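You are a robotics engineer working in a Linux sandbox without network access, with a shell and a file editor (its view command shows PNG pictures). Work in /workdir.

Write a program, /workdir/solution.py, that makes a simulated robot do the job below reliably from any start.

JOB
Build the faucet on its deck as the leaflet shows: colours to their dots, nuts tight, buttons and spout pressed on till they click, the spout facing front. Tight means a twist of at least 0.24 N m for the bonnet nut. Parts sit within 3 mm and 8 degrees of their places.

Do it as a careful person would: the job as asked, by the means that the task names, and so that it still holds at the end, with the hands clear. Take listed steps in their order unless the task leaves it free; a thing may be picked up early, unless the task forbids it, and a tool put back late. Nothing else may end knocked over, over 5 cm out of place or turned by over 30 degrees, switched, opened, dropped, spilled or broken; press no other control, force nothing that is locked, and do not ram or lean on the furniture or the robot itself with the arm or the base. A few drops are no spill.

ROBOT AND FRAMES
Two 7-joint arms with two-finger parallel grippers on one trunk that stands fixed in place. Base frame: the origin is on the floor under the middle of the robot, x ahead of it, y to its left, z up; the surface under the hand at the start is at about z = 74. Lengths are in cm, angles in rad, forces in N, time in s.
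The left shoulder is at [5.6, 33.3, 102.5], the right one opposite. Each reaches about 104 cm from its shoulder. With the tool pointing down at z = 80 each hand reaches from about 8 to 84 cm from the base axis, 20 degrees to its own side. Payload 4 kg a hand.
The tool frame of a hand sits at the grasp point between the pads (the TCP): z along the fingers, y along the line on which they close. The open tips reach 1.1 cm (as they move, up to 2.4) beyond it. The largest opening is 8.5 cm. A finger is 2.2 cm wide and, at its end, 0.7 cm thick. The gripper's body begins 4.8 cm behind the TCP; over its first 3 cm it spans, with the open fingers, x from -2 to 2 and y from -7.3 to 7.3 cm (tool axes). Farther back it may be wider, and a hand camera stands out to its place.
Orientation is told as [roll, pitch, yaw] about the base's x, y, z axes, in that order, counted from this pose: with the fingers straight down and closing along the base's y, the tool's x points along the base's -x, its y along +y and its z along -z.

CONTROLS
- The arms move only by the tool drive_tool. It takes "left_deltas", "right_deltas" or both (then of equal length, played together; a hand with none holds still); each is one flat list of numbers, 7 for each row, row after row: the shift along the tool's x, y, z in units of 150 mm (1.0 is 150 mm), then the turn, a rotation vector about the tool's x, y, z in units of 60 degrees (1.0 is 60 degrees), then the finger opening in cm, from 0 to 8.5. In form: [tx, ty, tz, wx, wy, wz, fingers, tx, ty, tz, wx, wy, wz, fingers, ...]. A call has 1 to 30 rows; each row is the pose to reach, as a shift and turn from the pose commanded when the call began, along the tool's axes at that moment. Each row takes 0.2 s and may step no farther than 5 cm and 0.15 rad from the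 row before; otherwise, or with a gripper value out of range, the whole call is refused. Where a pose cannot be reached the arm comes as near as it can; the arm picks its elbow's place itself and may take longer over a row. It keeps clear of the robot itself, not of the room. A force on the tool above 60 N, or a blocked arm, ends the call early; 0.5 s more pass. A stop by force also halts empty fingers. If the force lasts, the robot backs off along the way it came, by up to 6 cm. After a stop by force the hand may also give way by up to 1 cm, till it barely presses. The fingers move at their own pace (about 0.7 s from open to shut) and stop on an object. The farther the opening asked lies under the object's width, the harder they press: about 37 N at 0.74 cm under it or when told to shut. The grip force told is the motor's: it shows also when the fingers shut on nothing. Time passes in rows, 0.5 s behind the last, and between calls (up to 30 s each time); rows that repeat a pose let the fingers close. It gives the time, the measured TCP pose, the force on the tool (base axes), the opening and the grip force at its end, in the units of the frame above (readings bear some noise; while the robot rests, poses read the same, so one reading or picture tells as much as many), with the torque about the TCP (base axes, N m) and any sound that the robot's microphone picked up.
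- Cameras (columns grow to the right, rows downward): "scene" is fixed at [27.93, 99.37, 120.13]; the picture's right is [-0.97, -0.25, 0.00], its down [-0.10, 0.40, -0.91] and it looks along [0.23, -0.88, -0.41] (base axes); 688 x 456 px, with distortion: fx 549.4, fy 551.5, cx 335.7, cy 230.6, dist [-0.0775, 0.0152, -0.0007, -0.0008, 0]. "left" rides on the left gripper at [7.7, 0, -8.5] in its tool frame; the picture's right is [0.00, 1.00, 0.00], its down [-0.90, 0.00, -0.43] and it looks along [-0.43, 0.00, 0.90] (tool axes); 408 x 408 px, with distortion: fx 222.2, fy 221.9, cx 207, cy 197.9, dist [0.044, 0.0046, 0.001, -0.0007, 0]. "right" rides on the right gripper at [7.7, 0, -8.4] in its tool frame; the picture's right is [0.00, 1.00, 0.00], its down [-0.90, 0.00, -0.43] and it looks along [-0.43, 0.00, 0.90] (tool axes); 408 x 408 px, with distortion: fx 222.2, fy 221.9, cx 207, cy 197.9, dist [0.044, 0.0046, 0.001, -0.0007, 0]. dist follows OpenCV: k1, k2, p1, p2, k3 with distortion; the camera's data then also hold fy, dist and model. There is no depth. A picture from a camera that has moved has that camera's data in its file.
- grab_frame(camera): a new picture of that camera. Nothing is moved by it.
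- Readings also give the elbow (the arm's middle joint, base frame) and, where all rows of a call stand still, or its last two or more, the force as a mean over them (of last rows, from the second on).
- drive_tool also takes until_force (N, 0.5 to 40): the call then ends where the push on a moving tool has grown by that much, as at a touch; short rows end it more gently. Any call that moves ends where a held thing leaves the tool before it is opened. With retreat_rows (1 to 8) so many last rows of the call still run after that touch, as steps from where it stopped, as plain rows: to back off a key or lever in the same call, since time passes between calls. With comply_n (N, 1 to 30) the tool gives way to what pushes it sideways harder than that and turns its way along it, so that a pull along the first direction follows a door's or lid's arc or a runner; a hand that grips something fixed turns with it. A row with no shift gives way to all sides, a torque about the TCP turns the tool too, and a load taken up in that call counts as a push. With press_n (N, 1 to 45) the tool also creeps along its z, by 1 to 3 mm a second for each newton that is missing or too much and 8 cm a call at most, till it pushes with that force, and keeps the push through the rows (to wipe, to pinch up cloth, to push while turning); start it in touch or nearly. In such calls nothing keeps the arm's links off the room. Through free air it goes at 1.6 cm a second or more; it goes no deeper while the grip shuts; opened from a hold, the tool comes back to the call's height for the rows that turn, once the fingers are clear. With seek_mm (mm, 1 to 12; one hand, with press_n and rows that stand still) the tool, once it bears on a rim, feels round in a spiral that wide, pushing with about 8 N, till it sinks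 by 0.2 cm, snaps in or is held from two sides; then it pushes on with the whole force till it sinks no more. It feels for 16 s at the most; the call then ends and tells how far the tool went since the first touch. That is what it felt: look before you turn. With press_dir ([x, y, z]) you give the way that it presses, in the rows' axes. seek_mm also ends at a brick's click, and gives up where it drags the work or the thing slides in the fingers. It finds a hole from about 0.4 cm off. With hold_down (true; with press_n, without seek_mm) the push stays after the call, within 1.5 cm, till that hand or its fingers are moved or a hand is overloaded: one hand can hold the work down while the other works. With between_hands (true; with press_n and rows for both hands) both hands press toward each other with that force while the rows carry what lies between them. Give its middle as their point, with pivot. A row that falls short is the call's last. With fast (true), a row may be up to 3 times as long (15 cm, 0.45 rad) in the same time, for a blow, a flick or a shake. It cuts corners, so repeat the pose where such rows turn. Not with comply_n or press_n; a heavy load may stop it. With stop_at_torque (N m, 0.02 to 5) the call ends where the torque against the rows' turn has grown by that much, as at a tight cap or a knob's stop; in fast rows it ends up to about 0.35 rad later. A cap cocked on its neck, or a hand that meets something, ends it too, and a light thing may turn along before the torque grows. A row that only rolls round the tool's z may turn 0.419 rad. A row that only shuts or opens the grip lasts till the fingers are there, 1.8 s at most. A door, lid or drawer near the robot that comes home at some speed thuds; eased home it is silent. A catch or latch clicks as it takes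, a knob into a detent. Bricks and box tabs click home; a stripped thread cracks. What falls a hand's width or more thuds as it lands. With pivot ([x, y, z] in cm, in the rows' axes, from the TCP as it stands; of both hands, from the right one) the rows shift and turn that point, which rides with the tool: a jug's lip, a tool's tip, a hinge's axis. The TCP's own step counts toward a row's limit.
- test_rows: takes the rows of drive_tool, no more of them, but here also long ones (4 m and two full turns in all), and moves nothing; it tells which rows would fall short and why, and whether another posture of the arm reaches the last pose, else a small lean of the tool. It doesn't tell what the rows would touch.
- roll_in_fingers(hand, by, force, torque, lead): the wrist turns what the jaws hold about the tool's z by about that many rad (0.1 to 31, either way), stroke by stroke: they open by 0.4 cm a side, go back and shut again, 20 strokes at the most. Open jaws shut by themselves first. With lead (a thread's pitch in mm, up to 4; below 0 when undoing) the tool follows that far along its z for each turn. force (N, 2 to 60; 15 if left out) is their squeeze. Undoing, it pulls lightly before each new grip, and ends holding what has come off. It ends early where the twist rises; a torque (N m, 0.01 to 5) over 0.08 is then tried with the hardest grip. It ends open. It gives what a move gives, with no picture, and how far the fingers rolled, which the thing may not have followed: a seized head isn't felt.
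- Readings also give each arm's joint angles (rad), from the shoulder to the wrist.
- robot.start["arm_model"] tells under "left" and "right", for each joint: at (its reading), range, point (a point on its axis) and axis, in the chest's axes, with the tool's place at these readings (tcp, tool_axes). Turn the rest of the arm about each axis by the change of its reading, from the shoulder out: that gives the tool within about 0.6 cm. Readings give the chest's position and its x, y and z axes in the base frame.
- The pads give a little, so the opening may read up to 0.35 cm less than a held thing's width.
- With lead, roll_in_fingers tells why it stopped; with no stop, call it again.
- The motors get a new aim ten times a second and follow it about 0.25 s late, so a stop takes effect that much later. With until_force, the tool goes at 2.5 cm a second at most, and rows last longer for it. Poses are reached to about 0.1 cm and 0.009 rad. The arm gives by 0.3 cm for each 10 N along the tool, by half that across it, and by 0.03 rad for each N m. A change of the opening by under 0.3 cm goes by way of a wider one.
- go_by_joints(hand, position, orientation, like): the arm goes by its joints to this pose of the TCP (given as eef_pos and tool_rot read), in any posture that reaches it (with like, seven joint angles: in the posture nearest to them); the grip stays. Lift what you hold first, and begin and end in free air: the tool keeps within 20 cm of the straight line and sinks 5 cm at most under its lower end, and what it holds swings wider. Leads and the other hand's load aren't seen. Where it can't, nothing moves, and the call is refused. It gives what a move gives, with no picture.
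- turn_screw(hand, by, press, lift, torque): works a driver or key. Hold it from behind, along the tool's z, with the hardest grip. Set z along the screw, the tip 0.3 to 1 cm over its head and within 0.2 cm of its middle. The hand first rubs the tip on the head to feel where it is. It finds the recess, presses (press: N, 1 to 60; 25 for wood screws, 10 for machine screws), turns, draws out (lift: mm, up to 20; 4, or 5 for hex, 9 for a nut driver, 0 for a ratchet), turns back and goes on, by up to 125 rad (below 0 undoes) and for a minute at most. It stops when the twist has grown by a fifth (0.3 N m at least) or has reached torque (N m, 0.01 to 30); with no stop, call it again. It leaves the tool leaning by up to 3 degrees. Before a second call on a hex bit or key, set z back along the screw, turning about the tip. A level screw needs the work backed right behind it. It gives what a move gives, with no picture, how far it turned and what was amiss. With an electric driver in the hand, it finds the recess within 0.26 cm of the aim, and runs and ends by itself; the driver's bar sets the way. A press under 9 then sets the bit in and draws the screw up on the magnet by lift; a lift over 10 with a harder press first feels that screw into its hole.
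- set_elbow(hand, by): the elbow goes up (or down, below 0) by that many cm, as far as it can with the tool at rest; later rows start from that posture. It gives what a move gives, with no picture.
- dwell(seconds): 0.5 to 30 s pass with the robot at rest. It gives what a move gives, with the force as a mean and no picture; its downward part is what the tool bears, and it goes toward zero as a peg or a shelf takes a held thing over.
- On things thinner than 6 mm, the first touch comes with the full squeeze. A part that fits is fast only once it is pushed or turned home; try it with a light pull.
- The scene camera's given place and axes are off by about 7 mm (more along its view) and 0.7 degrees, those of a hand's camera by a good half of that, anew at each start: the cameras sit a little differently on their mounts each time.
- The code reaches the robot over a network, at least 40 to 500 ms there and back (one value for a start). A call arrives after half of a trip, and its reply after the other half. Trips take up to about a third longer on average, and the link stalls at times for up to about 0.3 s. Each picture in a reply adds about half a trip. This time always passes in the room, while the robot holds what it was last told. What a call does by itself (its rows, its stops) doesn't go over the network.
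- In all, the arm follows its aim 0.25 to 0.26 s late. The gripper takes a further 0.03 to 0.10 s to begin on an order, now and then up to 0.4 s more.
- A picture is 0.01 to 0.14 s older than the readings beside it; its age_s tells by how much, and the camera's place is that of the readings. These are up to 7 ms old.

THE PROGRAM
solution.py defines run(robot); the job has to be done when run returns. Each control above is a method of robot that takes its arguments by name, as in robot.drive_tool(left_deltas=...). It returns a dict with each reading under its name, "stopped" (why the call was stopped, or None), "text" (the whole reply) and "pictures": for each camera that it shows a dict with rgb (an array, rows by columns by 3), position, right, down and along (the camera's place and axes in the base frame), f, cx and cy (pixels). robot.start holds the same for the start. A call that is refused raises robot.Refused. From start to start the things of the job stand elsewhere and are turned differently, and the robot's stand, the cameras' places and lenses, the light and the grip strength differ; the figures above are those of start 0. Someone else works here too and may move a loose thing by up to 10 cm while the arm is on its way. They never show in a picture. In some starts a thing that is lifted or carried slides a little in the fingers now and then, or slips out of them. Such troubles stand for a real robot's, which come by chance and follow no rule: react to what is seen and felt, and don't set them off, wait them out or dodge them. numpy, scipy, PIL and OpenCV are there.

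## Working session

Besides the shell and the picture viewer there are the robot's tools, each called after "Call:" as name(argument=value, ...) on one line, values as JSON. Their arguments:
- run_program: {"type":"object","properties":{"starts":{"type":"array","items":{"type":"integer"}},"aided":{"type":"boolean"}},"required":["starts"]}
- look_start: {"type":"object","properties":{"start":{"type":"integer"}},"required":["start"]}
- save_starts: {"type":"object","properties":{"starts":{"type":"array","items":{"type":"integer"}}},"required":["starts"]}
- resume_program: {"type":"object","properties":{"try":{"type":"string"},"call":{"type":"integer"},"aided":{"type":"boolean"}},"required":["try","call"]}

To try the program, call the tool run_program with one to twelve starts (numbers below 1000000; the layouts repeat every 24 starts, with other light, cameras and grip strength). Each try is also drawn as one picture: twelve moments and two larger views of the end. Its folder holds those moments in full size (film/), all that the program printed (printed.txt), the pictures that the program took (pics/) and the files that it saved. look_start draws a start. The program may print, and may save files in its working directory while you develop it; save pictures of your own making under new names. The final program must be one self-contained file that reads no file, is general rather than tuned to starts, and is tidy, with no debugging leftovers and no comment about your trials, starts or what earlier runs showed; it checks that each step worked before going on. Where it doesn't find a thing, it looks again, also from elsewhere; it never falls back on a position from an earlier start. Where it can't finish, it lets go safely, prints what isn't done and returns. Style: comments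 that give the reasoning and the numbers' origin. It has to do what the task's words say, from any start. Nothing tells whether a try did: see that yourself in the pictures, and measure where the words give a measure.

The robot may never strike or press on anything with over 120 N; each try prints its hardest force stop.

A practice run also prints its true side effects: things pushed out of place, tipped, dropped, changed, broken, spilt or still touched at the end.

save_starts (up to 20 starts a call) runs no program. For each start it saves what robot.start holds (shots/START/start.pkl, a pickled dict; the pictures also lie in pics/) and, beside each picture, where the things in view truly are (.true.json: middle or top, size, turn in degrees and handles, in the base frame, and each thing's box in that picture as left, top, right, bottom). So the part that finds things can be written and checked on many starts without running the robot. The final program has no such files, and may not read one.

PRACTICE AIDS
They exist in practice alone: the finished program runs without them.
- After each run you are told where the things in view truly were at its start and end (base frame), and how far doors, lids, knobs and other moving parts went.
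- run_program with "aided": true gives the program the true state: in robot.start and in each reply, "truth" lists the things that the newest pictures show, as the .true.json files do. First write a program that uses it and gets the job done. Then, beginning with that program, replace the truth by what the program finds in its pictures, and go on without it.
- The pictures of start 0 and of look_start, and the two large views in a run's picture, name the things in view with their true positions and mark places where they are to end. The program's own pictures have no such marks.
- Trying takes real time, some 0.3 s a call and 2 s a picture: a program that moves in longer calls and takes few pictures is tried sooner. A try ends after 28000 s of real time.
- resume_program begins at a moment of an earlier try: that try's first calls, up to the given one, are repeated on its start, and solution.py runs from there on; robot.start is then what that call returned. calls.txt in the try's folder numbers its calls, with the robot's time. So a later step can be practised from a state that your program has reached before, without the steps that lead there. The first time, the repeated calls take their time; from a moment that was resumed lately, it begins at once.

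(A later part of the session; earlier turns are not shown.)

```bash
cd /workdir && cat src/d_find.py
```

```text
# --------------------------------------------------------------------------------- finding

class Plan:
    """A grid over a stretch of the bench, onto which the pictures are laid, level by level."""
    CELL = 0.2

    def __init__(self, views, low, high):
        self.views, self.low = views, np.array(low[:2], float)
        self.x, self.y = np.meshgrid(*(np.arange(low[k], high[k], self.CELL) for k in (0, 1)), indexing="ij")

    def tint(self, name, z):
        """The weighted sum of a tint over the views, and the sum of the weights."""
        total, weights = np.zeros((2, *self.x.shape), np.float32)
        for view in self.views:
            # Sights flatter than 48 degrees from upright show more of a part's flank than of its top.
            reach = 1.1 * (view.eye[2] - z)
            low, high = (np.clip((view.eye[:2] + r - self.low) / self.CELL, 0, self.x.shape).astype(int)
                         for r in (-reach, reach))
            if (high > low).all():
                x, y = self.x[low[0]:high[0], :1].astype(np.float32), self.y[:1, low[1]:high[1]].astype(np.float32)
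                value, free = view.sample(name, view.project(x, y, float(z)))
                weight = ramp(np.hypot(x - float(view.eye[0]), y - float(view.eye[1])), float(reach), 0.4 * float(reach))
                total[low[0]:high[0], low[1]:high[1]] += weight * value
                weights[low[0]:high[0], low[1]:high[1]] += weight * free
        return total, weights

    def ring(self, name, z, inner, outer, lobes=0):
        """Mean of a tint on a ring round each cell; with lobes, that harmonic of it (complex)."""
        n = int(np.ceil(outer / self.CELL))
        x, y = np.mgrid[-n:n + 1, -n:n + 1] * self.CELL
        ring = ((np.hypot(x, y) >= inner - 0.01) & (np.hypot(x, y) <= outer + 0.01)).astype(np.float32)
        ring /= ring.sum()
        total, weights = self.tint(name, z)
        weights = cv2.filter2D(weights, -1, ring)
        if lobes:
            wave = ring * np.exp(1j * lobes * np.arctan2(y, x))
            total = cv2.filter2D(total, -1, wave.real) + 1j * cv2.filter2D(total, -1, wave.imag)
        else:
            total = cv2.filter2D(total, -1, ring)
        return total / np.maximum(weights, 1e-3), weights > 0.05

    def likeness(self, zones, colour, floor):
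        """How well each cell matches the zones (0 to 1), and a cross's yaw there."""
        shares, yaw = [], np.zeros_like(self.x)
        for name, z, inner, outer in zones:
            if name == "cross":
                wave, known = self.ring("grey", floor + z, inner, outer, lobes=4)
                share, yaw = np.minimum(np.abs(wave) / 0.17, 1), np.angle(wave) / 4
            else:
                tint = name.lstrip("-").replace("own", colour or "")
                share, known = self.ring(tint, floor + z, inner, outer)
                share = 1 - share if name[0] == "-" else share
            shares.append(np.clip(share, 0, 1) * known)
        return np.prod(shares, 0) ** (2 / len(shares)), yaw

    def covered(self, outline):
        mask = np.zeros(self.x.shape, np.uint8)
        cv2.fillConvexPoly(mask, np.round((outline[:, 1::-1] - self.low[::-1]) / self.CELL).astype(np.int32), 1)
        return mask > 0

    def peaks(self, zones, colour, floor, allowed, count, least):
        """The best matching places: (likeness, position, yaw)."""
        score, yaw = self.likeness(zones, colour, floor)
        score = score * allowed
        found = []
        while len(found) < count and score.max() > least:
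            k = np.unravel_index(np.argmax(score), score.shape)
            found.append((float(score[k]), np.array([self.x[k], self.y[k], floor]), float(yaw[k])))
            score[np.hypot(self.x - self.x[k], self.y - self.y[k]) < 2.5] = 0
        return found


def facing(views, pos, count=3):
    """The views that look most steeply down on a place."""
    usable = [v for v in views if v.shows(np.array([pos]), 0.3)[0]]
    return sorted(usable, key=lambda v: apart(v.eye, pos) / (v.eye[2] - pos[2]))[:count]


def measure(views, thing, span):
    """Fit a standing part to the pictures.  Returns the fitted part and the strength of its edges."""
    freedoms = on_table(span)
    if thing.kind in (HANDLE, SPOUT):
        freedoms.append(spin(UP, 0.15))
    if thing.kind is SPOUT:
        freedoms.append(spin(thing.axes[:, 1], 0.05))   # it leans on its peg
    pos, axes, quality = fit(views, thing.kind.shape, thing.pos, thing.axes, freedoms)
    return Thing(thing.kind, thing.colour, pos, axes), quality


def by_edges(view, thing):
    """A part measured anew by its edges alone, if they show within 0.4 cm of where it should be; else None."""
    twist = [spin(UP, 0.1)] if thing.kind is HANDLE or not thing.upright else []
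    pos, axes, quality = fit([view], thing.kind.shape, thing.pos, thing.axes, on_table(0.6) + twist, thing.middle)
    found = replace(thing, pos=pos, axes=axes)
    note("edges", thing.name, round(quality, 2), found.middle - thing.middle)  # DEV
    # Bare mat gives edges of under 0.2.
    return found if quality > 0.25 and apart(found.middle, thing.middle) < (0.7 if thing.kind is SPOUT else 0.4) else None


def candidates(plan, kind, colour, floor, allowed, count):
    """Parts of one kind in the plan, as (score, part); colours and edges must both agree."""
    found = []
    for likeness, pos, yaw in plan.peaks(kind.zones, colour, floor, allowed, count, 0.15):
        views = facing(plan.views, pos + kind.height * UP)
        thing, quality = measure(views, Thing(kind, colour, pos, turn(yaw * UP)), 0.6)
        found.append((likeness * quality, thing))
    return found


def find_dot(views, colour, near=None):
    """A coloured dot on the deck's grey top: (likeness, position), or None."""
    low, high = BENCH if near is None else (near[:2] - 4, near[:2] + 4)
    zones = [("own", 0, 0, 0.5), ("grey", 0, 1.0, 1.25)]
    found = [peak[:2] for view in views for peak in Plan([view], low, high).peaks(zones, colour, DECK_TOP, 1, 1, 0.4)]
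    return max(found, key=lambda peak: peak[0], default=None)


@dataclass
class Deck:
    pos: np.ndarray   # the foot of the middle post
    yaw: float        # of its x, which points to the back
    sides: dict       # for each dot's colour, +1 on the left or -1 on the right

    def at(self, x, y, z):
        return np.r_[(self.pos + turn(self.yaw * UP) @ [x, y, 0])[:2], z]

    def outline(self):
        return rectangle(self.at(0, DECK_MIDDLE_Y, TABLE), self.yaw, (-DECK_HALF[0], DECK_HALF[0]), DECK_HALF[1])


def rectangle(origin, yaw, x_range, half_y):
    (near, far), y = x_range, half_y
    return origin + np.array([(near, -y, 0), (far, -y, 0), (far, y, 0), (near, y, 0)]) @ turn(yaw * UP).T


def find_deck(views):
    """The deck from its two dots, which lie 20.4 apart along its front."""
    red, blue = (find_dot(views, colour) for colour in ("red", "blue"))
    if red is None or blue is None or abs(apart(red[1], blue[1]) - 2 * VALVE_Y) > 2.5:
        return None
    side = 1 if red[1][1] > blue[1][1] else -1
    left = side * (red[1] - blue[1])
    yaw = np.arctan2(-left[0], left[1])
    return Deck((red[1] + blue[1]) / 2 - DOT_X * heading(yaw), yaw, {"red": side, "blue": -side})


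DOT, VALVE_RIM, HOLE = flat(0.7), flat(1.03, 1.35), flat(1.41)


def calibrate(views, deck):
    """Solve for both cameras' mount errors and the deck's place, from the deck's known marks.

    First the dots alone, found by colour however far off; then, twice, all marks by their edges.
    Returns the median misfit in pixels.
    """
    cameras = list({id(v.camera): v.camera for v in views}.values())
    dots = [(DOT, (DOT_X, side * VALVE_Y, DECK_TOP), 1.0, colour) for colour, side in deck.sides.items()]
    rims = [(VALVE_RIM, (0, side * VALVE_Y, VALVE_TOP), 0.5, None) for side in (1, -1)]
    for marks in [dots] + 2 * [dots + rims + [(HOLE, (0, HOLE_Y, DECK_TOP), 0.7, None)]]:
        sightings = []
        for view, (shape, place, weight, colour) in itertools.product(views, marks):
            pos = deck.at(*place)
            if marks is dots:
                dot = find_dot([view], colour, pos)
                if dot is None:
                    continue
                pos = dot[1]
            rim = circle(pos, shape[0].rings[-1][0] + 0.2, 8)
            if view.shows(rim, 0.3).all() and apart(view.eye, pos) < 1.1 * (view.eye[2] - pos[2]):
                pos, _, quality = fit([view], shape, pos, np.eye(3), on_table(0.4))
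                if quality > 0.35:
                    sightings.append((view, place, view.pixels(pos), weight))
        if min(sum(s[0].camera is camera for s in sightings) for camera in cameras) < 4:
            return np.inf

        def misfit(x):
            deck.pos[:2], deck.yaw = x[:2], x[2]
            for k, camera in enumerate(cameras):
                camera.error = x[3 + 6 * k:9 + 6 * k].copy()
            for view in views:
                view.refresh()
            # The mounts are told to be off by some 0.4 cm and 0.007 rad; a mark reads to 0.15 px.
            prior = [camera.error * 0.15 / np.repeat([0.4, 0.007], 3) for camera in cameras]
            return np.concatenate([w * (v.pixels(deck.at(*place)) - uv) for v, place, uv, w in sightings] + prior)

        guess = np.concatenate([deck.pos[:2], [deck.yaw]] + [camera.error for camera in cameras])
        best = least_squares(misfit, guess, loss="soft_l1", f_scale=0.2, x_scale="jac")
        left_over = np.median(np.abs(misfit(best.x)))
    return left_over


def find_leaflet(views, deck):
    """Middle of the leaflet's lower edge and its yaw: paper just within its outline, mat just outside."""
    across = np.linspace(1 - LEAFLET_HALF, LEAFLET_HALF - 1, 14)
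    ends = [(side, z) for side in (-1, 1) for z in (0.5, 1, 1.5, 2, 3, 4, 5)]
    inner = np.array([(0.5 * LEAFLET_LEAN, y, 0.5) for y in across]
                     + [(z * LEAFLET_LEAN, side * (LEAFLET_HALF - 0.5), z) for side, z in ends])
    outer = np.array([(-0.9, y, 0) for y in across] + [(z - 0.5, side * (LEAFLET_HALF + 1.0), 0) for side, z in ends])
    best, spans = np.r_[deck.at(22, 2.5, 0)[:2], 0], np.array([12, 14, 0.24])   # it stands behind the gaskets
    for per_side in (12, 4):
        grid = best + spans * np.array(list(itertools.product(np.linspace(-1, 1, 2 * per_side + 1), repeat=3)))
        cos, sin = np.cos(grid[:, 2:]), np.sin(grid[:, 2:])
        score = 1
        for tint, q in (("paper", inner), ("mat", outer)):
            points = np.dstack([grid[:, :1] + cos * q[:, 0] - sin * q[:, 1], grid[:, 1:2] + sin * q[:, 0] + cos * q[:, 1],
                                TABLE + q[:, 2] + 0 * cos])
            total, seen = np.sum([view.sample(tint, view.pixels(points)) for view in facing_region(views, best[:2], 42)], 0)
            score = score * (total / np.maximum(seen, 0.5)).mean(1)
        good = score >= score.max() - 0.01
        best, spans = grid[good].mean(0) if per_side == 4 else grid[np.argmax(score)], spans * 1.5 / per_side
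    return np.r_[best[:2], TABLE], best[2]


def facing_region(views, pos, radius):
    return [view for view in views if apart(view.eye, pos) < radius] or views


def outlines(plan, mask):
    """The patches of a mask over a plan, largest first, as (area, convex outline on the table)."""
    found = cv2.findContours(mask.astype(np.uint8), cv2.RETR_EXTERNAL, cv2.CHAIN_APPROX_SIMPLE)[0]
    hulls = [cv2.convexHull(outline) for outline in found]
    return sorted(((cv2.contourArea(hull) * plan.CELL ** 2,
                    np.c_[plan.low + plan.CELL * hull[:, 0, ::-1], np.full(len(hull), TABLE)]) for hull in hulls),
                  key=lambda patch: -patch[0])


def patches(plan, tint, z, closing):
    """Where a tint prevails: specks under 0.8 cm are dropped and gaps under closing are bridged."""
    total, weights = plan.tint(tint, z)
    mask = cv2.morphologyEx((total > 0.4 * weights + 0.01).astype(np.uint8), cv2.MORPH_OPEN, np.ones((5, 5), np.uint8))
    return cv2.morphologyEx(mask, cv2.MORPH_CLOSE, np.ones((2 * int(closing / plan.CELL / 2) + 1,) * 2, np.uint8))


def depth_inside(outline, pos):
    """How far a place lies inside an outline; below 0 outside."""
    return cv2.pointPolygonTest(outline[:, :2].astype(np.float32), (float(pos[0]), float(pos[1])), True)


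def mat_outline(plan):
    return outlines(plan, patches(plan, "mat", TABLE, 1.0))[0][1]


def blocks(plan):
    """Outlines of the wooden racks and holders on the mat."""
    mat = mat_outline(plan)
    return [outline for area, outline in outlines(plan, patches(plan, "wood", TABLE + 1.3, 1.0))
            if area > 10 and depth_inside(mat, outline.mean(0)) > 0]


def find_spout(views, near, span):
    """The standing spout near a place: grey along its bend and not beside it.  Returns (score, part)."""
    line = spout_line(np.linspace(0, PI, 11))
    offsets = np.arange(-span, span + 0.1, 0.6)
    grid = np.array(list(itertools.product(offsets + near[0], offsets + near[1], np.arange(0, 2 * PI, PI / 24))))
    cos, sin = np.cos(grid[:, 2:]), np.sin(grid[:, 2:])
    views = facing(views, np.r_[near[:2], TABLE + 10], 4)
    if not views:
        return 0.0, None

    def share(tint, q):
        points = np.dstack([grid[:, :1] + cos * q[:, 0] - sin * q[:, 1], grid[:, 1:2] + sin * q[:, 0] + cos * q[:, 1],
                            HOLDER_TOP + q[:, 2] + 0 * cos])
        total, seen = np.sum([view.sample(tint, view.pixels(points)) for view in views], 0)
        return (total / np.maximum(seen, 0.5)).mean(1)

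    holder = np.array([(x, y, 0) for x in (-2, 0, 2.5, 5, 7) for y in (-2, 2)], float)
    score = (share("grey", line) * (1 - share("grey", np.vstack([line[3:8] + 1.8 * EY, line[3:8] - 1.8 * EY])))
             * (0.3 + share("warm", holder)))
    x, y, yaw = grid[np.argmax(score)]
    spout, quality = measure(views, Thing(SPOUT, None, np.array([x, y, HOLDER_TOP]), turn(yaw * UP)), 0.6)
    return float(score.max() * quality), spout
```

```bash
cd /workdir && cat src/e_plan.py src/f_arm.py
```

```text
# -------------------------------------------------------------------------------- planning

FINGERS_DOWN = np.diag([1.0, -1.0, -1.0])
READING_ZERO = np.diag([-1.0, 1.0, -1.0])   # the tool's axes when tool_rot reads zero
TILTS = (0.0, 0.12, 0.24, 0.36, 0.5, 0.65, 0.8)
WRIST_BACK = 30.95              # from the TCP to the wrist, by the arm's model
FOLDED, STRETCH = 28.0, 72.5    # from the shoulder to the wrist: the elbow's stop, and 1 cm short of the straight arm
ROOM_TO_GRIP, ROOM_TO_LET_GO = 2.2, 1.6   # how much wider than the part the jaws open


@dataclass(eq=False)
class Pose:
    """The TCP, the bearing of the hand's camera side, and how far the fingers lean to that side."""
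    pos: np.ndarray
    bearing: float
    tilt: float = 0.0

    @property
    def axes(self):
        return turn(self.bearing * UP) @ turn(-self.tilt * EY) @ FINGERS_DOWN

    def shifted(self, by):
        return replace(self, pos=self.pos + by)

    def at_height(self, z):
        return replace(self, pos=np.r_[self.pos[:2], z])

    def like(self, other):
        return apart(self.pos, other.pos) < 8 and abs(self.bearing - other.bearing) < 0.2 and abs(self.tilt - other.tilt) < 0.15

    def toward(self, other, step):
        """Poses on the straight way to another, at most step and 0.13 rad apart; the last is the other."""
        turning = np.hypot(other.bearing - self.bearing, other.tilt - self.tilt)
        count = max(1, int(np.ceil(max(np.linalg.norm(other.pos - self.pos) / step, turning / 0.13))))
        return [Pose(*(a + k / count * (b - a) for a, b in
                       ((self.pos, other.pos), (self.bearing, other.bearing), (self.tilt, other.tilt))))
                for k in range(1, count + 1)]


def gripper_points(*openings):
    """Points on the hand's outside in the tool frame, about 1 cm apart."""
    def grid(xs, ys, zs):
        return [(x, side * y, z) for x in xs for y in ys for z in zs for side in (1, -1)]

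    points = (grid((-2, 0, 2), np.arange(0, 7.4, 1.04), [-4.8])       # palm and links
              + grid((6.3, 7.4, 8.5, 9.6), (0, 0.85, 1.7), [-7.6])    # camera
              + grid((-5, -4), (0, 1.2, 2.4), [-8.5])                 # box across from it
              + grid((5, 6.5, 8), (0, 1.6, 3.2, 4.7), (-14, -16)))    # housing behind it
    for opening in openings:
        half, tip = opening / 2, tip_reach(opening)
        points += grid((-1.1, 0, 1.1), (half, half + 0.7), [tip])
        points += grid((-1.1, 0, 1.1), (half, half + 1.45), tip - np.array([0.6, 1.6, 2.6]))
        for back in (3.5, 4.3, 5.1, 5.9):
            points += grid((-2, 0, 2), (half, min(7.3, half + 1.5 + 1.3 * (back - 3.2))), [tip - back])
    return np.vstack([points] + [circle(z * UP, 4.7) for z in (-8, -12, -16, -21, -26, -31)])


class Room:
    """The height of all that stands on the bench, from columns (outline, top)."""
    CELL, LOW = 0.25, BENCH[0] - 30

    def __init__(self, columns, floor=TABLE):
        tops = np.full(((BENCH[1] + 30 - self.LOW) / self.CELL).astype(int), floor, np.float32)
        for outline, top in sorted(columns, key=lambda column: column[1]):
            corners = np.round((outline[:, 1::-1] - self.LOW[::-1]) / self.CELL).astype(np.int32)
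            cv2.fillConvexPoly(tops, cv2.convexHull(corners), float(max(top, floor)))
        self.widened = {0: tops}

    def tops(self, points, margin):
        """The highest top within margin of each point."""
        if margin not in self.widened:
            size = 2 * int(round(margin / self.CELL)) + 1
            self.widened[margin] = cv2.dilate(self.widened[0], cv2.getStructuringElement(cv2.MORPH_ELLIPSE, (size, size)))
        tops = self.widened[margin]
        cells = np.clip(np.round((points[:, :2] - self.LOW) / self.CELL).astype(int), 0, np.array(tops.shape) - 1)
        return tops[cells[:, 0], cells[:, 1]]

    def level(self, points, radius):
        """Whether there is only table, or only deck, within radius of each point."""
        around = np.vstack([circle(0 * UP, r) for r in (0, radius / 2, radius)])
        tops = self.tops((points[:, None] + around).reshape(-1, 3), 0).reshape(-1, len(around))
        return np.isclose(tops, TABLE).all(1) | np.isclose(tops, DECK_TOP).all(1)

    def lowest(self, pose, body, margin):
        """The height of the TCP at which a body (points in the tool frame) comes down on something."""
        offsets = body @ pose.axes.T
        return float((self.tops(pose.pos + offsets, margin) - offsets[:, 2]).max())

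    def route(self, start, goal, body, least):
        """A way from above start to above goal that keeps 2 cm from everything, and no higher than that.

        It climbs and sinks at 45 degrees and does not dip between two obstacles.
        """
        poses = [start] + start.toward(goal, 2.4)
        need = np.array([max(self.lowest(pose, body, 2.0) + 1.8, least) for pose in poses])
        need[0], need[-1] = max(need[0], start.pos[2]), max(need[-1], goal.pos[2])
        rows = np.arange(len(poses))
        z = (need - 2.4 * np.abs(rows[:, None] - rows)).max(1)
        z = np.minimum(np.maximum.accumulate(z), np.maximum.accumulate(z[::-1])[::-1])
        return [pose.at_height(height) for pose, height in zip(poses, z)]


def hold_on(thing, tilt):
    """What the jaws close on at an upright part, and the height of their ends over its foot."""
    if thing.kind is HANDLE and tilt > 0.4:
        return 2.2, 1.0             # leaning fingers do not fit between its arms; their corners take the hub
    if thing.kind is GASKET and abs(thing.pos[2] - RACK_TOP) > 0.4:
        return GASKET.width, 0.07   # off its pedestal, the fingers cannot end below it
    return thing.kind.width, thing.kind.tip


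def grip_pose(thing, bearing, tilt):
    """Where the tool stands to grip an upright part.

    A leaning finger's lower corner comes to the height that hold_on gives, and the part's
    axis runs through the middle of the finger's section up to 0.8 cm above that corner.
    """
    pose, (width, tip) = Pose(np.zeros(3), bearing, tilt), hold_on(thing, tilt)
    slope, rise = max(np.tan(tilt), 1e-6), min(0.8, thing.kind.height - tip - 0.1)
    middle = (min(rise / slope, 2.2 / np.cos(tilt) - rise * slope) - rise * slope) / 2
    corner = thing.pos + tip * UP - middle * heading(bearing)
    return pose.shifted(corner + pose.axes @ [1.1, 0, -tip_reach(width)])


def in_range(bearings, outward):
    """Those bearings that the wrist can turn to, counted round outward."""
    return [outward + d for d in wrap(np.array(bearings) - outward) if abs(d) < 2.3]


def grip_bearings(thing, outward):
    """Bearings at which the jaws can take an upright part."""
    if thing.kind is HANDLE:
        return in_range(thing.yaw + PI / 4 + np.arange(4) * PI / 2, outward)   # the fingers go between its arms
    if thing.kind is SPOUT:
        return in_range([thing.yaw + PI], outward)                             # the bend passes out under the palm
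    return in_range(outward + np.arange(24) * PI / 12, outward)


def pose_cost(arm, pose, room, body):
    """What a working pose costs: lean, twist, stretch, crowding and past trouble.  Infinite where it cannot be had."""
    stretch = arm.stretch(pose.shifted(8 * UP))   # it is approached from 8 cm higher
    if not FOLDED < stretch < STRETCH or arm.side * pose.pos[1] < -30:   # farther across is the other arm
        return np.inf
    if room.lowest(pose, body, 0.25) > pose.pos[2] + 0.02:
        return np.inf
    tight = [room.lowest(pose, body, margin) > pose.pos[2] + 0.02 for margin in (0.75, 1.25, 2.0)]
    return (1.5 * abs(pose.tilt) + 0.15 * abs(pose.bearing - arm.outward(pose.pos)) + 0.005 * stretch
            + 0.1 * max(stretch - 68, 0) + np.dot(tight, (1.2, 0.5, 0.2)) + 0.6 * sum(map(pose.like, arm.balked)))


def best_grip(arm, thing, tilt, room, slack):
    """The cheapest way for one arm to hold a part where it stands: (cost, pose)."""
    body = gripper_points(thing.kind.width, thing.kind.width + slack)
    poses = [grip_pose(thing, bearing, tilt) for bearing in grip_bearings(thing, arm.outward(thing.pos))]
    return min(((pose_cost(arm, pose, room, body), pose) for pose in poses),
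               key=lambda option: option[0], default=(np.inf, None))


@dataclass
class Carry:
    """A planned move of a part by one arm, and the width at which the jaws should then stand."""
    cost: float
    arm: object
    take: Pose
    put: Pose
    width: float


def plan_carry(arms, thing, from_room, goal, to_room, most_tilt):
    """The cheapest move of an upright part; the lean stays the same, so the part stays upright."""
    plans = []
    for arm, tilt in itertools.product(arms, (t for t in TILTS if t <= most_tilt)):
        take_cost, take = best_grip(arm, thing, tilt, from_room, ROOM_TO_GRIP)
        if take_cost < np.inf:
            put_cost, put = best_grip(arm, goal, tilt, to_room, ROOM_TO_LET_GO)
            if put_cost < np.inf:
                plans.append(Carry(take_cost + put_cost, arm, take, put, hold_on(thing, tilt)[0]))
    return min(plans, key=lambda plan: plan.cost, default=None)


def as_held(thing, pos, axes):
    """A part in the frame of the tool that has gripped it: the jaws square its axis and draw it to their middle."""
    held = thing.within(pos, axes)
    axis = held.axes[:, 2]
    held = held.turned(np.cross(axis, unit(axis * [1, 0, 1])), held.pos + (held.kind.tip + 0.5) * axis)
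    held.pos[1] = 0
    return held


def upright_tilt(held):
    """The lean of the tool in which a held part is upright."""
    return np.arctan2(held.axes[0, 2], -held.axes[2, 2])


def holding_pose(held, pos, bearing):
    """The pose in which a held part is upright with its foot at pos."""
    pose = Pose(np.zeros(3), bearing, upright_tilt(held))
    return pose.shifted(pos - pose.axes @ held.pos)


# A fallen part is stood up by taking it with the tool leaning one way and setting it down leaning the
# other.  At these limits the camera, or the box across from it, is about level with the finger ends.
LEANS = np.linspace(-0.55, 1.15, 18)


def putting_tilt(held):
    """The lean in which to set a held part down, how far it then is from upright, and whether it will stand."""
    upright = upright_tilt(held)
    tilt = np.clip(upright, LEANS[0], LEANS[-1])
    stands = abs(upright - tilt) < 0.45 * held.kind.topples
    if not stands:   # it is laid on its side, for the next move to stand up
        tilt = np.clip(upright - np.sign(upright - tilt) * 1.45, LEANS[0], LEANS[-1])
    return tilt, abs(upright - tilt), stands


def best_put(arm, held, room, spots):
    """The cheapest way to set a held part down on one of the spots: (cost, pose)."""
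    tilt, _, stands = putting_tilt(held)
    body = gripper_points(held.kind.width, held.kind.width + ROOM_TO_LET_GO)
    options = [(np.inf, None)]
    for (rank, spot), twist in itertools.product(enumerate(spots), np.linspace(-2.2, 2.2, 9)):
        pose = Pose(np.zeros(3), arm.outward(spot) + twist, tilt)
        part = held.carried(pose.pos, pose.axes)
        pose = pose.shifted(spot - np.r_[(part.pos if stands else part.middle)[:2], part.surface()[:, 2].min()])
        # Should the hand touch the bench first, a fall of 0.7 cm does no harm.
        cost = pose_cost(arm, pose.shifted(0.7 * UP), room, body) + 0.003 * rank
        if not stands:   # the next grip leans back from its top, so that has to point away and be near
            cost += 0.1 * max(apart(spot, arm.shoulder) - 54, 0) - part.axes[:, 2] @ heading(arm.outward(spot))
        options.append((cost, pose))
    return min(options, key=lambda option: option[0])


def fallen_grips(arm, thing, room):
    """The ways in which the jaws can take a fallen part across its axis: (cost, pose)."""
    kind, axis = thing.kind, thing.axes[:, 2]
    hold, body = thing.pos + (kind.tip + 0.5) * axis, gripper_points(kind.width, kind.width + ROOM_TO_GRIP)
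    bearings = (grip_bearings(thing, arm.outward(hold)) if kind is HANDLE else
                in_range(np.arctan2(axis[1], axis[0]) + np.arange(12) * PI / 6, arm.outward(hold)))
    for bearing, tilt in itertools.product(bearings, LEANS):
        askew = abs(axis @ heading(bearing + PI / 2))
        # The pads should cover the hold well; where the ground is in the way, an edge of them has to do.
        for depth, aside in itertools.product((1.2, 0.7, 0.3), (0, 0.35, -0.35, 0.7, -0.7)) if askew < 0.45 else []:
            pose = Pose(hold, bearing, tilt)
            pose = pose.shifted(pose.axes @ [aside, 0, depth - tip_reach(kind.width)])
            cost = pose_cost(arm, pose.shifted(-0.05 * UP), room, body)
            if cost < np.inf and thing.within(pose.pos, pose.axes).surface()[:, 2].min() > -4.3:   # clear of the palm
                yield cost + 4 * askew + abs(aside) + 1.2 - depth, pose
                break


def plan_righting(arms, thing, room, spots_for):
    """A move that stands a fallen part up, or else lays it so that the next move can."""
    takes = []
    flips = [thing.turned(PI * thing.axes[:, 0], thing.middle)] if thing.kind in REVERSIBLE else []
    for arm, part in itertools.product(arms, [thing] + flips):
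        for cost, take in fallen_grips(arm, part, room):
            held = as_held(part, take.pos, take.axes)
            tilt, left, stands = putting_tilt(held)
            if left < 1.65:
                takes.append((cost + 1.5 * abs(tilt) + (2 * left / part.kind.topples if stands else 8), arm, take, held))
    for cost, arm, take, held in sorted(takes, key=lambda option: option[0])[:12]:
        put = best_put(arm, held, room, spots_for(held))[1]
        if put:
            return Carry(cost, arm, take, put, thing.kind.width)
    return None


# ------------------------------------------------------------------------------------ arms

SHOULDER = np.array([5.6, 33.3, 0.0])   # from the chest
SAFE_TIPS = TABLE + 13.0                # empty fingers travel over the tallest loose part, wherever it may be


class Arm:
    """One arm.  Rows count from the commanded pose, which no reading tells, so it is kept in aim."""

    def __init__(self, robot, hand):
        self.robot, self.hand, self.side = robot, hand, 1 if hand == "left" else -1
        self.reply = robot.start
        self.shoulder = np.array(robot.start["chest position"]) + SHOULDER * [1, self.side, 1]
        self.rest = Pose(np.array([42.0, 52.0 * self.side, TABLE + 26]), 0.0)
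        self.opening = self.read("width")
        self.aim = self.goal = self.pose(self.wrist_bearing())
        self.held = None     # the part in the jaws, in the tool frame
        self.balked = []     # goals that ended in trouble; the next plan shuns them
        self.heard = ""
        self.camera = Camera(robot.start["pictures"][hand], *self.frame())

    def read(self, name):
        return self.reply[f"{self.hand}_{name}"]

    def frame(self):
        return (np.array(self.read("eef_pos"), float),
                Rotation.from_euler("xyz", self.read("tool_rot")).as_matrix() @ READING_ZERO)

    def outward(self, pos):
        return np.arctan2(pos[1] - self.shoulder[1], pos[0] - self.shoulder[0])

    def stretch(self, pose):
        """The distance from the shoulder to the wrist in a pose."""
        return np.linalg.norm(pose.pos - WRIST_BACK * pose.axes[:, 2] - self.shoulder)

    def wrist_bearing(self):
        """The bearing, roughly, from the last joint: it tells which way round the wrist is wound."""
        return self.outward(self.frame()[0]) - self.side * self.read("joint angles")[6]

    def pose(self, near=None):
        """The measured pose, its bearing counted within half a turn of near (or of the aim's)."""
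        (pos, axes), near = self.frame(), self.aim.bearing if near is None else near
        return Pose(pos, near + wrap(np.arctan2(axes[0, 1], -axes[1, 1]) - near), np.arctan2(axes[2, 0], -axes[2, 2]))

    def load(self):
        """The held part in the base frame."""
        return self.held.carried(*self.frame())

    def look(self):
        reply = self.robot.grab_frame(camera=self.hand)
        self.heard += str(reply.get("heard", ""))
        dev_look(self, reply)  # DEV
        return View(reply["pictures"][self.hand], self.camera, self.read("width"), *self.frame())

    def clicked(self):
        return "snap" in self.heard or "click" in self.heard

    def call(self, control, **arguments):
        try:
            self.reply = getattr(self.robot, control)(**arguments)
        except self.robot.Refused as refusal:
            raise Trouble(f"the {self.hand} arm refused a move ({refusal})") from None
        self.heard += str(self.reply.get("heard", ""))
        return self.reply["stopped"] or ""

    def drive(self, poses, **options):
        """Go through poses, one to a row.  Returns whether a touch asked for in options ended it."""
        for first in range(0, len(poses), 30):
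            rows, origin, axes, some = [], self.aim.pos, self.aim.axes, poses[first:first + 30]
            for pose in some:
                twist = Rotation.from_matrix(axes.T @ pose.axes).as_rotvec()
                rows += [*((pose.pos - origin) @ axes / 15), *(twist / (PI / 3)), self.opening]
            stop = self.call("drive_tool", **{f"{self.hand}_deltas": [float(x) for x in rows]}, **options)
            short = any("out of reach" in key for key in self.reply)
            self.aim = self.pose((self.aim.bearing + some[-1].bearing) / 2) if stop or short else some[-1]
            if "left the tool" in stop:
                raise self.lose()
            if short or (stop and not options):
                raise Trouble(f"the {self.hand} arm did not get there ({stop or 'out of reach'})")
            if stop:
                return True
        return False

    def lose(self):
        """Note that the jaws are empty, and where the part was last."""
        lost, self.held = self.held and self.load(), None
        return Trouble("the part left the fingers", lost)

    def move(self, *goals, step=4.0):
        """A free move.  The arm arrives within about 0.15 cm, so the reading slowly mends the aim."""
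        poses = [self.aim]
        for goal in goals:
            poses += poses[-1].toward(goal, step)
        self.drive(poses[1:] + 2 * poses[-1:])
        now = self.pose()
        self.aim = Pose(*(a + 0.3 * (b - a) for a, b in ((self.aim.pos, now.pos), (self.aim.bearing, now.bearing),
                                                         (self.aim.tilt, now.tilt))))

    def settle(self, goal):
        """Take out what is left of a move's error; friction in the joints leaves some 0.07 cm."""
        for _ in range(4):
            error = goal.pos - self.pose().pos
            if np.hypot(*error[:2]) < 0.05 and abs(error[2]) < 0.12:
                break
            self.drive(3 * [self.aim.shifted(0.8 * error)])
            self.check_jaws()

    def check_jaws(self):
        """Empty jaws reach the opening asked and so stop pressing, or they shut."""
        if self.held and (self.read("gripper_force") < 3 or self.read("width") < 0.3):
            raise self.lose()

    def travel(self, goal, room, opening=None):
        """Go over all obstacles to above goal; it ends higher than goal where the room demands."""
        self.goal, self.opening = goal, self.opening if opening is None else opening
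        if self.held:
            sagging = self.held.surface() + [0, 0, 0.7]   # it may slide down in the jaws
            way = room.route(self.aim, goal, np.vstack([gripper_points(self.read("width")), sagging]), 0)
        else:
            body = gripper_points(self.read("width"), self.opening)
            way = room.route(self.aim, goal, body, SAFE_TIPS + tip_reach(self.opening))
        # The first pose is repeated, so that the lagging arm is up before it moves off.
        self.move(way[0], *way, step=3.5)
        self.check_jaws()

    def lower(self, z, force, step):
        """Go straight down till the TCP is at z or something pushes back.  Returns whether it touched."""
        poses = self.aim.toward(self.aim.at_height(z), step)
        return self.drive(poses + 2 * poses[-1:], until_force=force)

    def ease_off(self):
        """Aim at where the tool is, so that it stops pushing."""
        self.drive(2 * [replace(self.aim, pos=self.pose().pos)])

    def set_jaws(self, opening):
        self.opening = float(np.clip(opening, 0, 8.5))
        self.drive(4 * [self.aim])

    def roll(self, **arguments):
        """Turn what the jaws stand round, stroke by stroke.  Returns whether its twist rose, and how far they rolled."""
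        stop = self.call("roll_in_fingers", hand=self.hand, **arguments)
        self.aim, self.opening = self.pose(self.wrist_bearing()), self.read("width")
        return bool(stop), self.reply["fingers rolled"]

    def take_posture(self, pose):
        """Go by the joints to a pose, elbow up and the last joint in the middle of its range."""
        out = self.outward(pose.pos)
        like = [-self.side * out, 0.4, 0, 1.5, 0, 1.2, -self.side * (pose.bearing - out)]
        angles = Rotation.from_matrix(pose.axes @ READING_ZERO).as_euler("xyz")
        self.call("go_by_joints", hand=self.hand, position=pose.pos.tolist(), orientation=angles.tolist(),
                  like=[float(x) for x in like])
        self.aim = self.pose(pose.bearing)

    def park(self, room):
        """Out of the other arm's way.  Elbow and wrist wander from move to move; here they are set right."""
        if np.linalg.norm(self.aim.pos - self.rest.pos) > 1:
            self.travel(self.rest, room)
        joints = self.read("joint angles")
        if abs(joints[2]) > 0.8 or abs(joints[4]) > 1.2:
            self.take_posture(self.rest)
```

```bash
cd /workdir && cat dev.py replay.py show.sh ed.py summ.py; ls runs | tail -40
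```

```text
"""development wrapper: logs every call and keeps pictures"""
import sys,os,pickle,builtins,time,traceback,re
import numpy as np
np.set_printoptions(suppress=True,precision=2,linewidth=250)
class State: t=0; n=0; truth=None; pics=0; robot=None
def log(*a):
    with open('log.txt','a') as f: builtins.print('%6.1f #%d'%(State.t,State.n),*a,file=f)
class Wrap:
    def __init__(s,r): s.r=r; s.start=r.start; s.Refused=r.Refused
    def __getattr__(s,name):
        def f(**kw):
            r=getattr(s.r,name)(**kw); State.n+=1; State.t=r.get('time_s',State.t)
            if r.get('truth'): State.truth=r['truth']
            h=kw.get('hand') or ('left' if 'left_deltas' in kw else 'right')
            if name!='grab_frame' and h+'_eef_pos' in r:
                o={k:v for k,v in kw.items() if 'deltas' not in k and k not in('hand','position','orientation','like','press_dir')}
                ex={k:v for k,v in r.items() if not re.match('(left|right)(_| joints)|chest|text|truth|pictures|time_s|stopped',k)}
                log('  .',name[:5],h[0],len(kw.get(h+'_deltas',[]))//7,o or '',r[h+'_eef_pos'],r[h+'_tool_rot'],'F',r[h+'_force'],'T',r[h+'_torque'],'w',r[h+'_width'],r[h+'_gripper_force'],'j',np.round(r[h+'_joint angles'],1),(r['stopped'] or '').split(';')[0],ex or '')
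            elif r.get('heard'): log('  . heard',r['heard'])
            return r
        return f
def install(F):
    def dev_look(arm,reply):
        pickle.dump(dict(pic=reply['pictures'][arm.hand],hand=arm.hand,frame=arm.frame(),keys=list(reply),width=arm.read('width'),truth=reply.get('truth'),error=arm.camera.error,mat=arm.camera.mat,mount=(arm.camera.mount_pos,arm.camera.mount_axes),held=arm.held and (arm.held.kind.name,arm.held.colour,arm.held.pos,arm.held.axes)),open('p%04d.pkl'%State.n,'wb'))
    def tr(th):
        if not State.truth: return None
        c=th.pos+th.axes[:,2]*th.kind.height/2
        T=[t for t in State.truth if th.kind.name in t['name'] and np.linalg.norm(np.array(t['centre'])-c)<4]
        return [(np.array(t['centre'])-c,t['tilt'],t['yaw']) for t in T]
    def dev_held(arm,tag):
        v=arm.look(); th=arm.load(); x,y,z=v.tool_axes.T
        d=F.unit(np.cross(y,th.pos-v.eye))
        p,a,q=F.fit([v],th.kind.shape,th.pos,th.axes,[F.slide(d,1.0)])
        log('held',tag,th.name,'across %.2f q %.2f'%((p-th.pos)@d,q),'true',[(e@v.tool_axes,t,yw) for e,t,yw in tr(th) or []])
    def dev_after(arm,th):
        v=arm.look()
        p,a,q=F.fit([v],th.kind.shape,th.pos,th.axes,[F.slide(F.UP,1.5)])
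        p2,a2,q2=F.fit([v],th.kind.shape,th.pos,th.axes,F.on_table(0.4))
        log('after',th.name,'dz %.2f q %.2f'%(p[2]-th.pos[2],q),(p2-th.pos)[:2],'q %.2f'%q2,'true',tr(th))
    def dev_chart(b,views):
        log('leaflet',b.leaflet,'fixtures',[(o.min(0)[:2],o.max(0)[:2],z) for o,z in b.fixtures])
        import cv2
        r=b.room(); im=cv2.applyColorMap(np.clip((r.widened[0]-74)*16,0,255).astype(np.uint8),cv2.COLORMAP_TURBO)
        cv2.polylines(im,[np.round((b.mat[:,1::-1]-r.LOW[::-1])/r.CELL).astype(np.int32)],True,(255,255,255))
        cv2.imwrite('room.png',im[-100:100:-1,-100:100:-1])
    def dev_final(b):
        for y in (9,-9):
            b.picture(b.nearer_arm(b.deck.at(0,y,0)),b.deck.at(-8,y,110),0.0,0.445)
        for a in b.arms: a.park(b.room())
        log('deck',b.deck)
    F.dev_final=dev_final
    def dev_found(th):
        T=[t for t in State.truth or [] if th.kind.name in t['name'] and (th.colour or '') in t['name']]
        T=sorted(T,key=lambda t:F.apart(t['centre'],th.middle))[:1]
        log('!found',th.name,th.middle,'lean %d'%np.degrees(th.lean),'true',[(np.array(t['centre'])-th.middle,t['tilt']) for t in T])
    F.dev_found=dev_found
    F.note=log; F.print=lambda *a:log('PRINT',*a); F.dev_look=dev_look; F.dev_held=dev_held; F.dev_after=dev_after; F.dev_chart=dev_chart
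def run(robot,fn=None):
    import faucet as F
    install(F); t=time.process_time()
    try: (fn or F.run)(Wrap(robot))
    except Exception: log('CRASH',traceback.format_exc()); print('CRASH')
    log('END cpu',time.process_time()-t)
"""offline: rebuild views from a run's pickles"""
from faucet import *
import faucet as F, pickle, glob, json, sys, time, resource, re
np.set_printoptions(suppress=True,precision=2,linewidth=220)
F.note=lambda *a:None
for n in('dev_chart','dev_look'): setattr(F,n,lambda *a:None)
def mkview(d,c):
    if 'frame' not in d:
        p=d['pic']; A=Rotation.from_matrix(np.array([p['right'],p['down'],p['along']]).T).as_matrix()@c.mount_axes.T
        d['frame']=(p['position']-A@c.mount_pos,A)
    return View(d['pic'],c,d['width'],*d['frame'])
def load(run,upto=10**9,calibrated=True,lo=0):
    fs=sorted(glob.glob(run+'/p0*.pkl')); cams={}; out=[]
    for f in fs:
        n=int(f[-8:-4])
        if n>upto+250: break
        d=pickle.load(open(f,'rb')); h=d['hand']
        if h not in cams:
            c=cams[h]=Camera.__new__(Camera); c.mount_pos,c.mount_axes=d['mount']; c.error=np.zeros(6)
        cams[h].mat=d['mat']
        if calibrated: cams[h].error=d['error']
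        if lo<=n<=upto: out.append((n,d))
    V=[]
    for n,d in out:
        v=mkview(d,cams[d['hand']]); v.n=n; v.d={k:d[k] for k in('truth','held','hand')}; V.append(v)
    return V
def truth(s):
    T={}
    for c in('scene','left','right'):
        for t in json.load(open(f'shots/{s%24}/pics/000_{c}.true.json'))['things']: T[t['name'],tuple(t['centre'])]=t
    return list(T.values())
def draw(view,th,col=(0,255,255),im=None,sc=2):
    if im is None: im=cv2.resize(view.rgb[:,:,::-1].copy(),None,fx=sc,fy=sc,interpolation=cv2.INTER_CUBIC)
    p,a=seen_edges(th.kind.shape,(view.eye-th.pos)@th.axes); p=p@th.axes.T+th.pos
    for u in view.pixels(p[view.shows(p)]): im[int(round(u[1]*sc+(sc-1)/2)),int(round(u[0]*sc+(sc-1)/2))]=col
    return im
def crop(im,view,pos,r,sc=2):
    u=(view.pixels(pos)*sc).astype(int); im=cv2.copyMakeBorder(im,r,r,r,r,0); u=np.clip(u,0,408*sc-1)
    return im[u[1]:u[1]+2*r,u[0]:u[0]+2*r]
if __name__=='__main__':
    V=load('runs/013_start3',45); t=time.process_time(); b=Bench.__new__(Bench); b.loose=[];b.mounted=[];b.pedestals=[]
    b.deck=find_deck(V[:10]); find_spout(V[10:12],np.array([66,-50,74.]),5.4); b.chart(V[:10]); calibrate(V[:10]+V[12:],b.deck); b.chart(V[:10])
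    print(len(b.loose),'cpu',time.process_time()-t,'peak MB',resource.getrusage(resource.RUSAGE_SELF).ru_maxrss/1024)
show () 
{ 
    awk -v a=$2 -v b=$3 '{n=substr($2,2)+0; if(n>=a&&n<=b)print}' runs/$1/log.txt | sed 's/array//g; s/np.float64//g; s/ j \[[^]]*\]//' | cut -c1-${4:-230}
}
def sub(f,a,b):
    f='/workdir/'+f; s=open(f).read(); assert s.count(a)==1,(f,s.count(a),a); open(f,'w').write(s.replace(a,b))
def between(f,a,b,new):
    f='/workdir/'+f; s=open(f).read(); i=s.index(a); j=s.index(b,i) if b else len(s); open(f,'w').write(s[:i]+new+s[j:])
import sys,re,glob
def summ(d,full=False):
    out=[];seeks=[]
    for l in open(d+'/log.txt'):
        l=l.rstrip().replace('array','').replace('np.float64','')
        m=re.match(r' *([\d.]+) #(\d+) (.*)',l)
        if not m: out.append(l); continue
        t,n,s=m.groups(); keep=False
        if s.startswith(('PRINT','CRASH','!')): keep=True
        if s.startswith('missing') and s!='missing []': keep=True
        if s.startswith('END'): keep=True
        if s.startswith('calibration'): keep=float(s.split()[1])>0.12; s=s[:20]
        if s.startswith('twist'): keep=len(s.split())>14
        if s.startswith('edges'): keep=float(re.search(r' (\d\.\d+) \[',s).group(1))<0.3 or max(abs(float(x)) for x in re.search(r'\[(.*?)\]',s).group(1).split())>0.35
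        if s.startswith('sight'):
            v=re.search(r'\[(.*?)\]',s); sc=float(re.search(r' (2\.5|12) ([\d.]+)',s).group(2))
            keep=sc<0.3 or not v or max(abs(float(x)) for x in v.group(1).split())>0.4
        if s.startswith('held'):
            a=float(re.search(r'across (\S+)',s).group(1)); v=re.search(r'true \[\(+\[(.*?)\]\), (\d+)',s)
            keep=bool(v and (max(abs(float(x)) for x in v.group(1).split(','))>0.3 or int(v.group(2))>6))
        if s.startswith('after'):
            v=re.search(r'true \[\(+\[(.*?)\]\), (\d+)',s); keep=bool(v and (max(abs(float(x)) for x in v.group(1).split(','))>0.25 or int(v.group(2))>2))
        if s.startswith('plan'): keep=False
        if s.startswith('  .'):
            if 'seek_mm' in s: seeks.append(n)
            keep=bool(re.search(r"thud|pop|crack|reach|block|above 60|left the tool",s))
            s=re.sub(r' j \[.*?\]','',s)
        if s.startswith('roll'): keep=float(s.split()[1])>22
        if keep: out.append(f'{t} #{n} {s[:230]}')
    print('==',d,'seeks',len(seeks)); print('\n'.join(out))
for a in sys.argv[1:]:
    for d in sorted(glob.glob(f'runs/{a}*'),key=lambda d:int(d.split('start')[1])): summ(d)
014_start17
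014_start18
014_start20
014_start21
014_start22
014_start23
015_start25
015_start26
015_start29
015_start32
015_start33
015_start34
015_start35
015_start36
015_start38
015_start44
016_start33
016_start36
016_start38
016_start44
017_start0
017_start33
017_start38
018_start0
018_start25
018_start38
019_start13
019_start15
019_start16
019_start17
019_start18
019_start21
020_start13
020_start15
020_start16
020_start17
020_start18
020_start21
020_start25
020_start33
```

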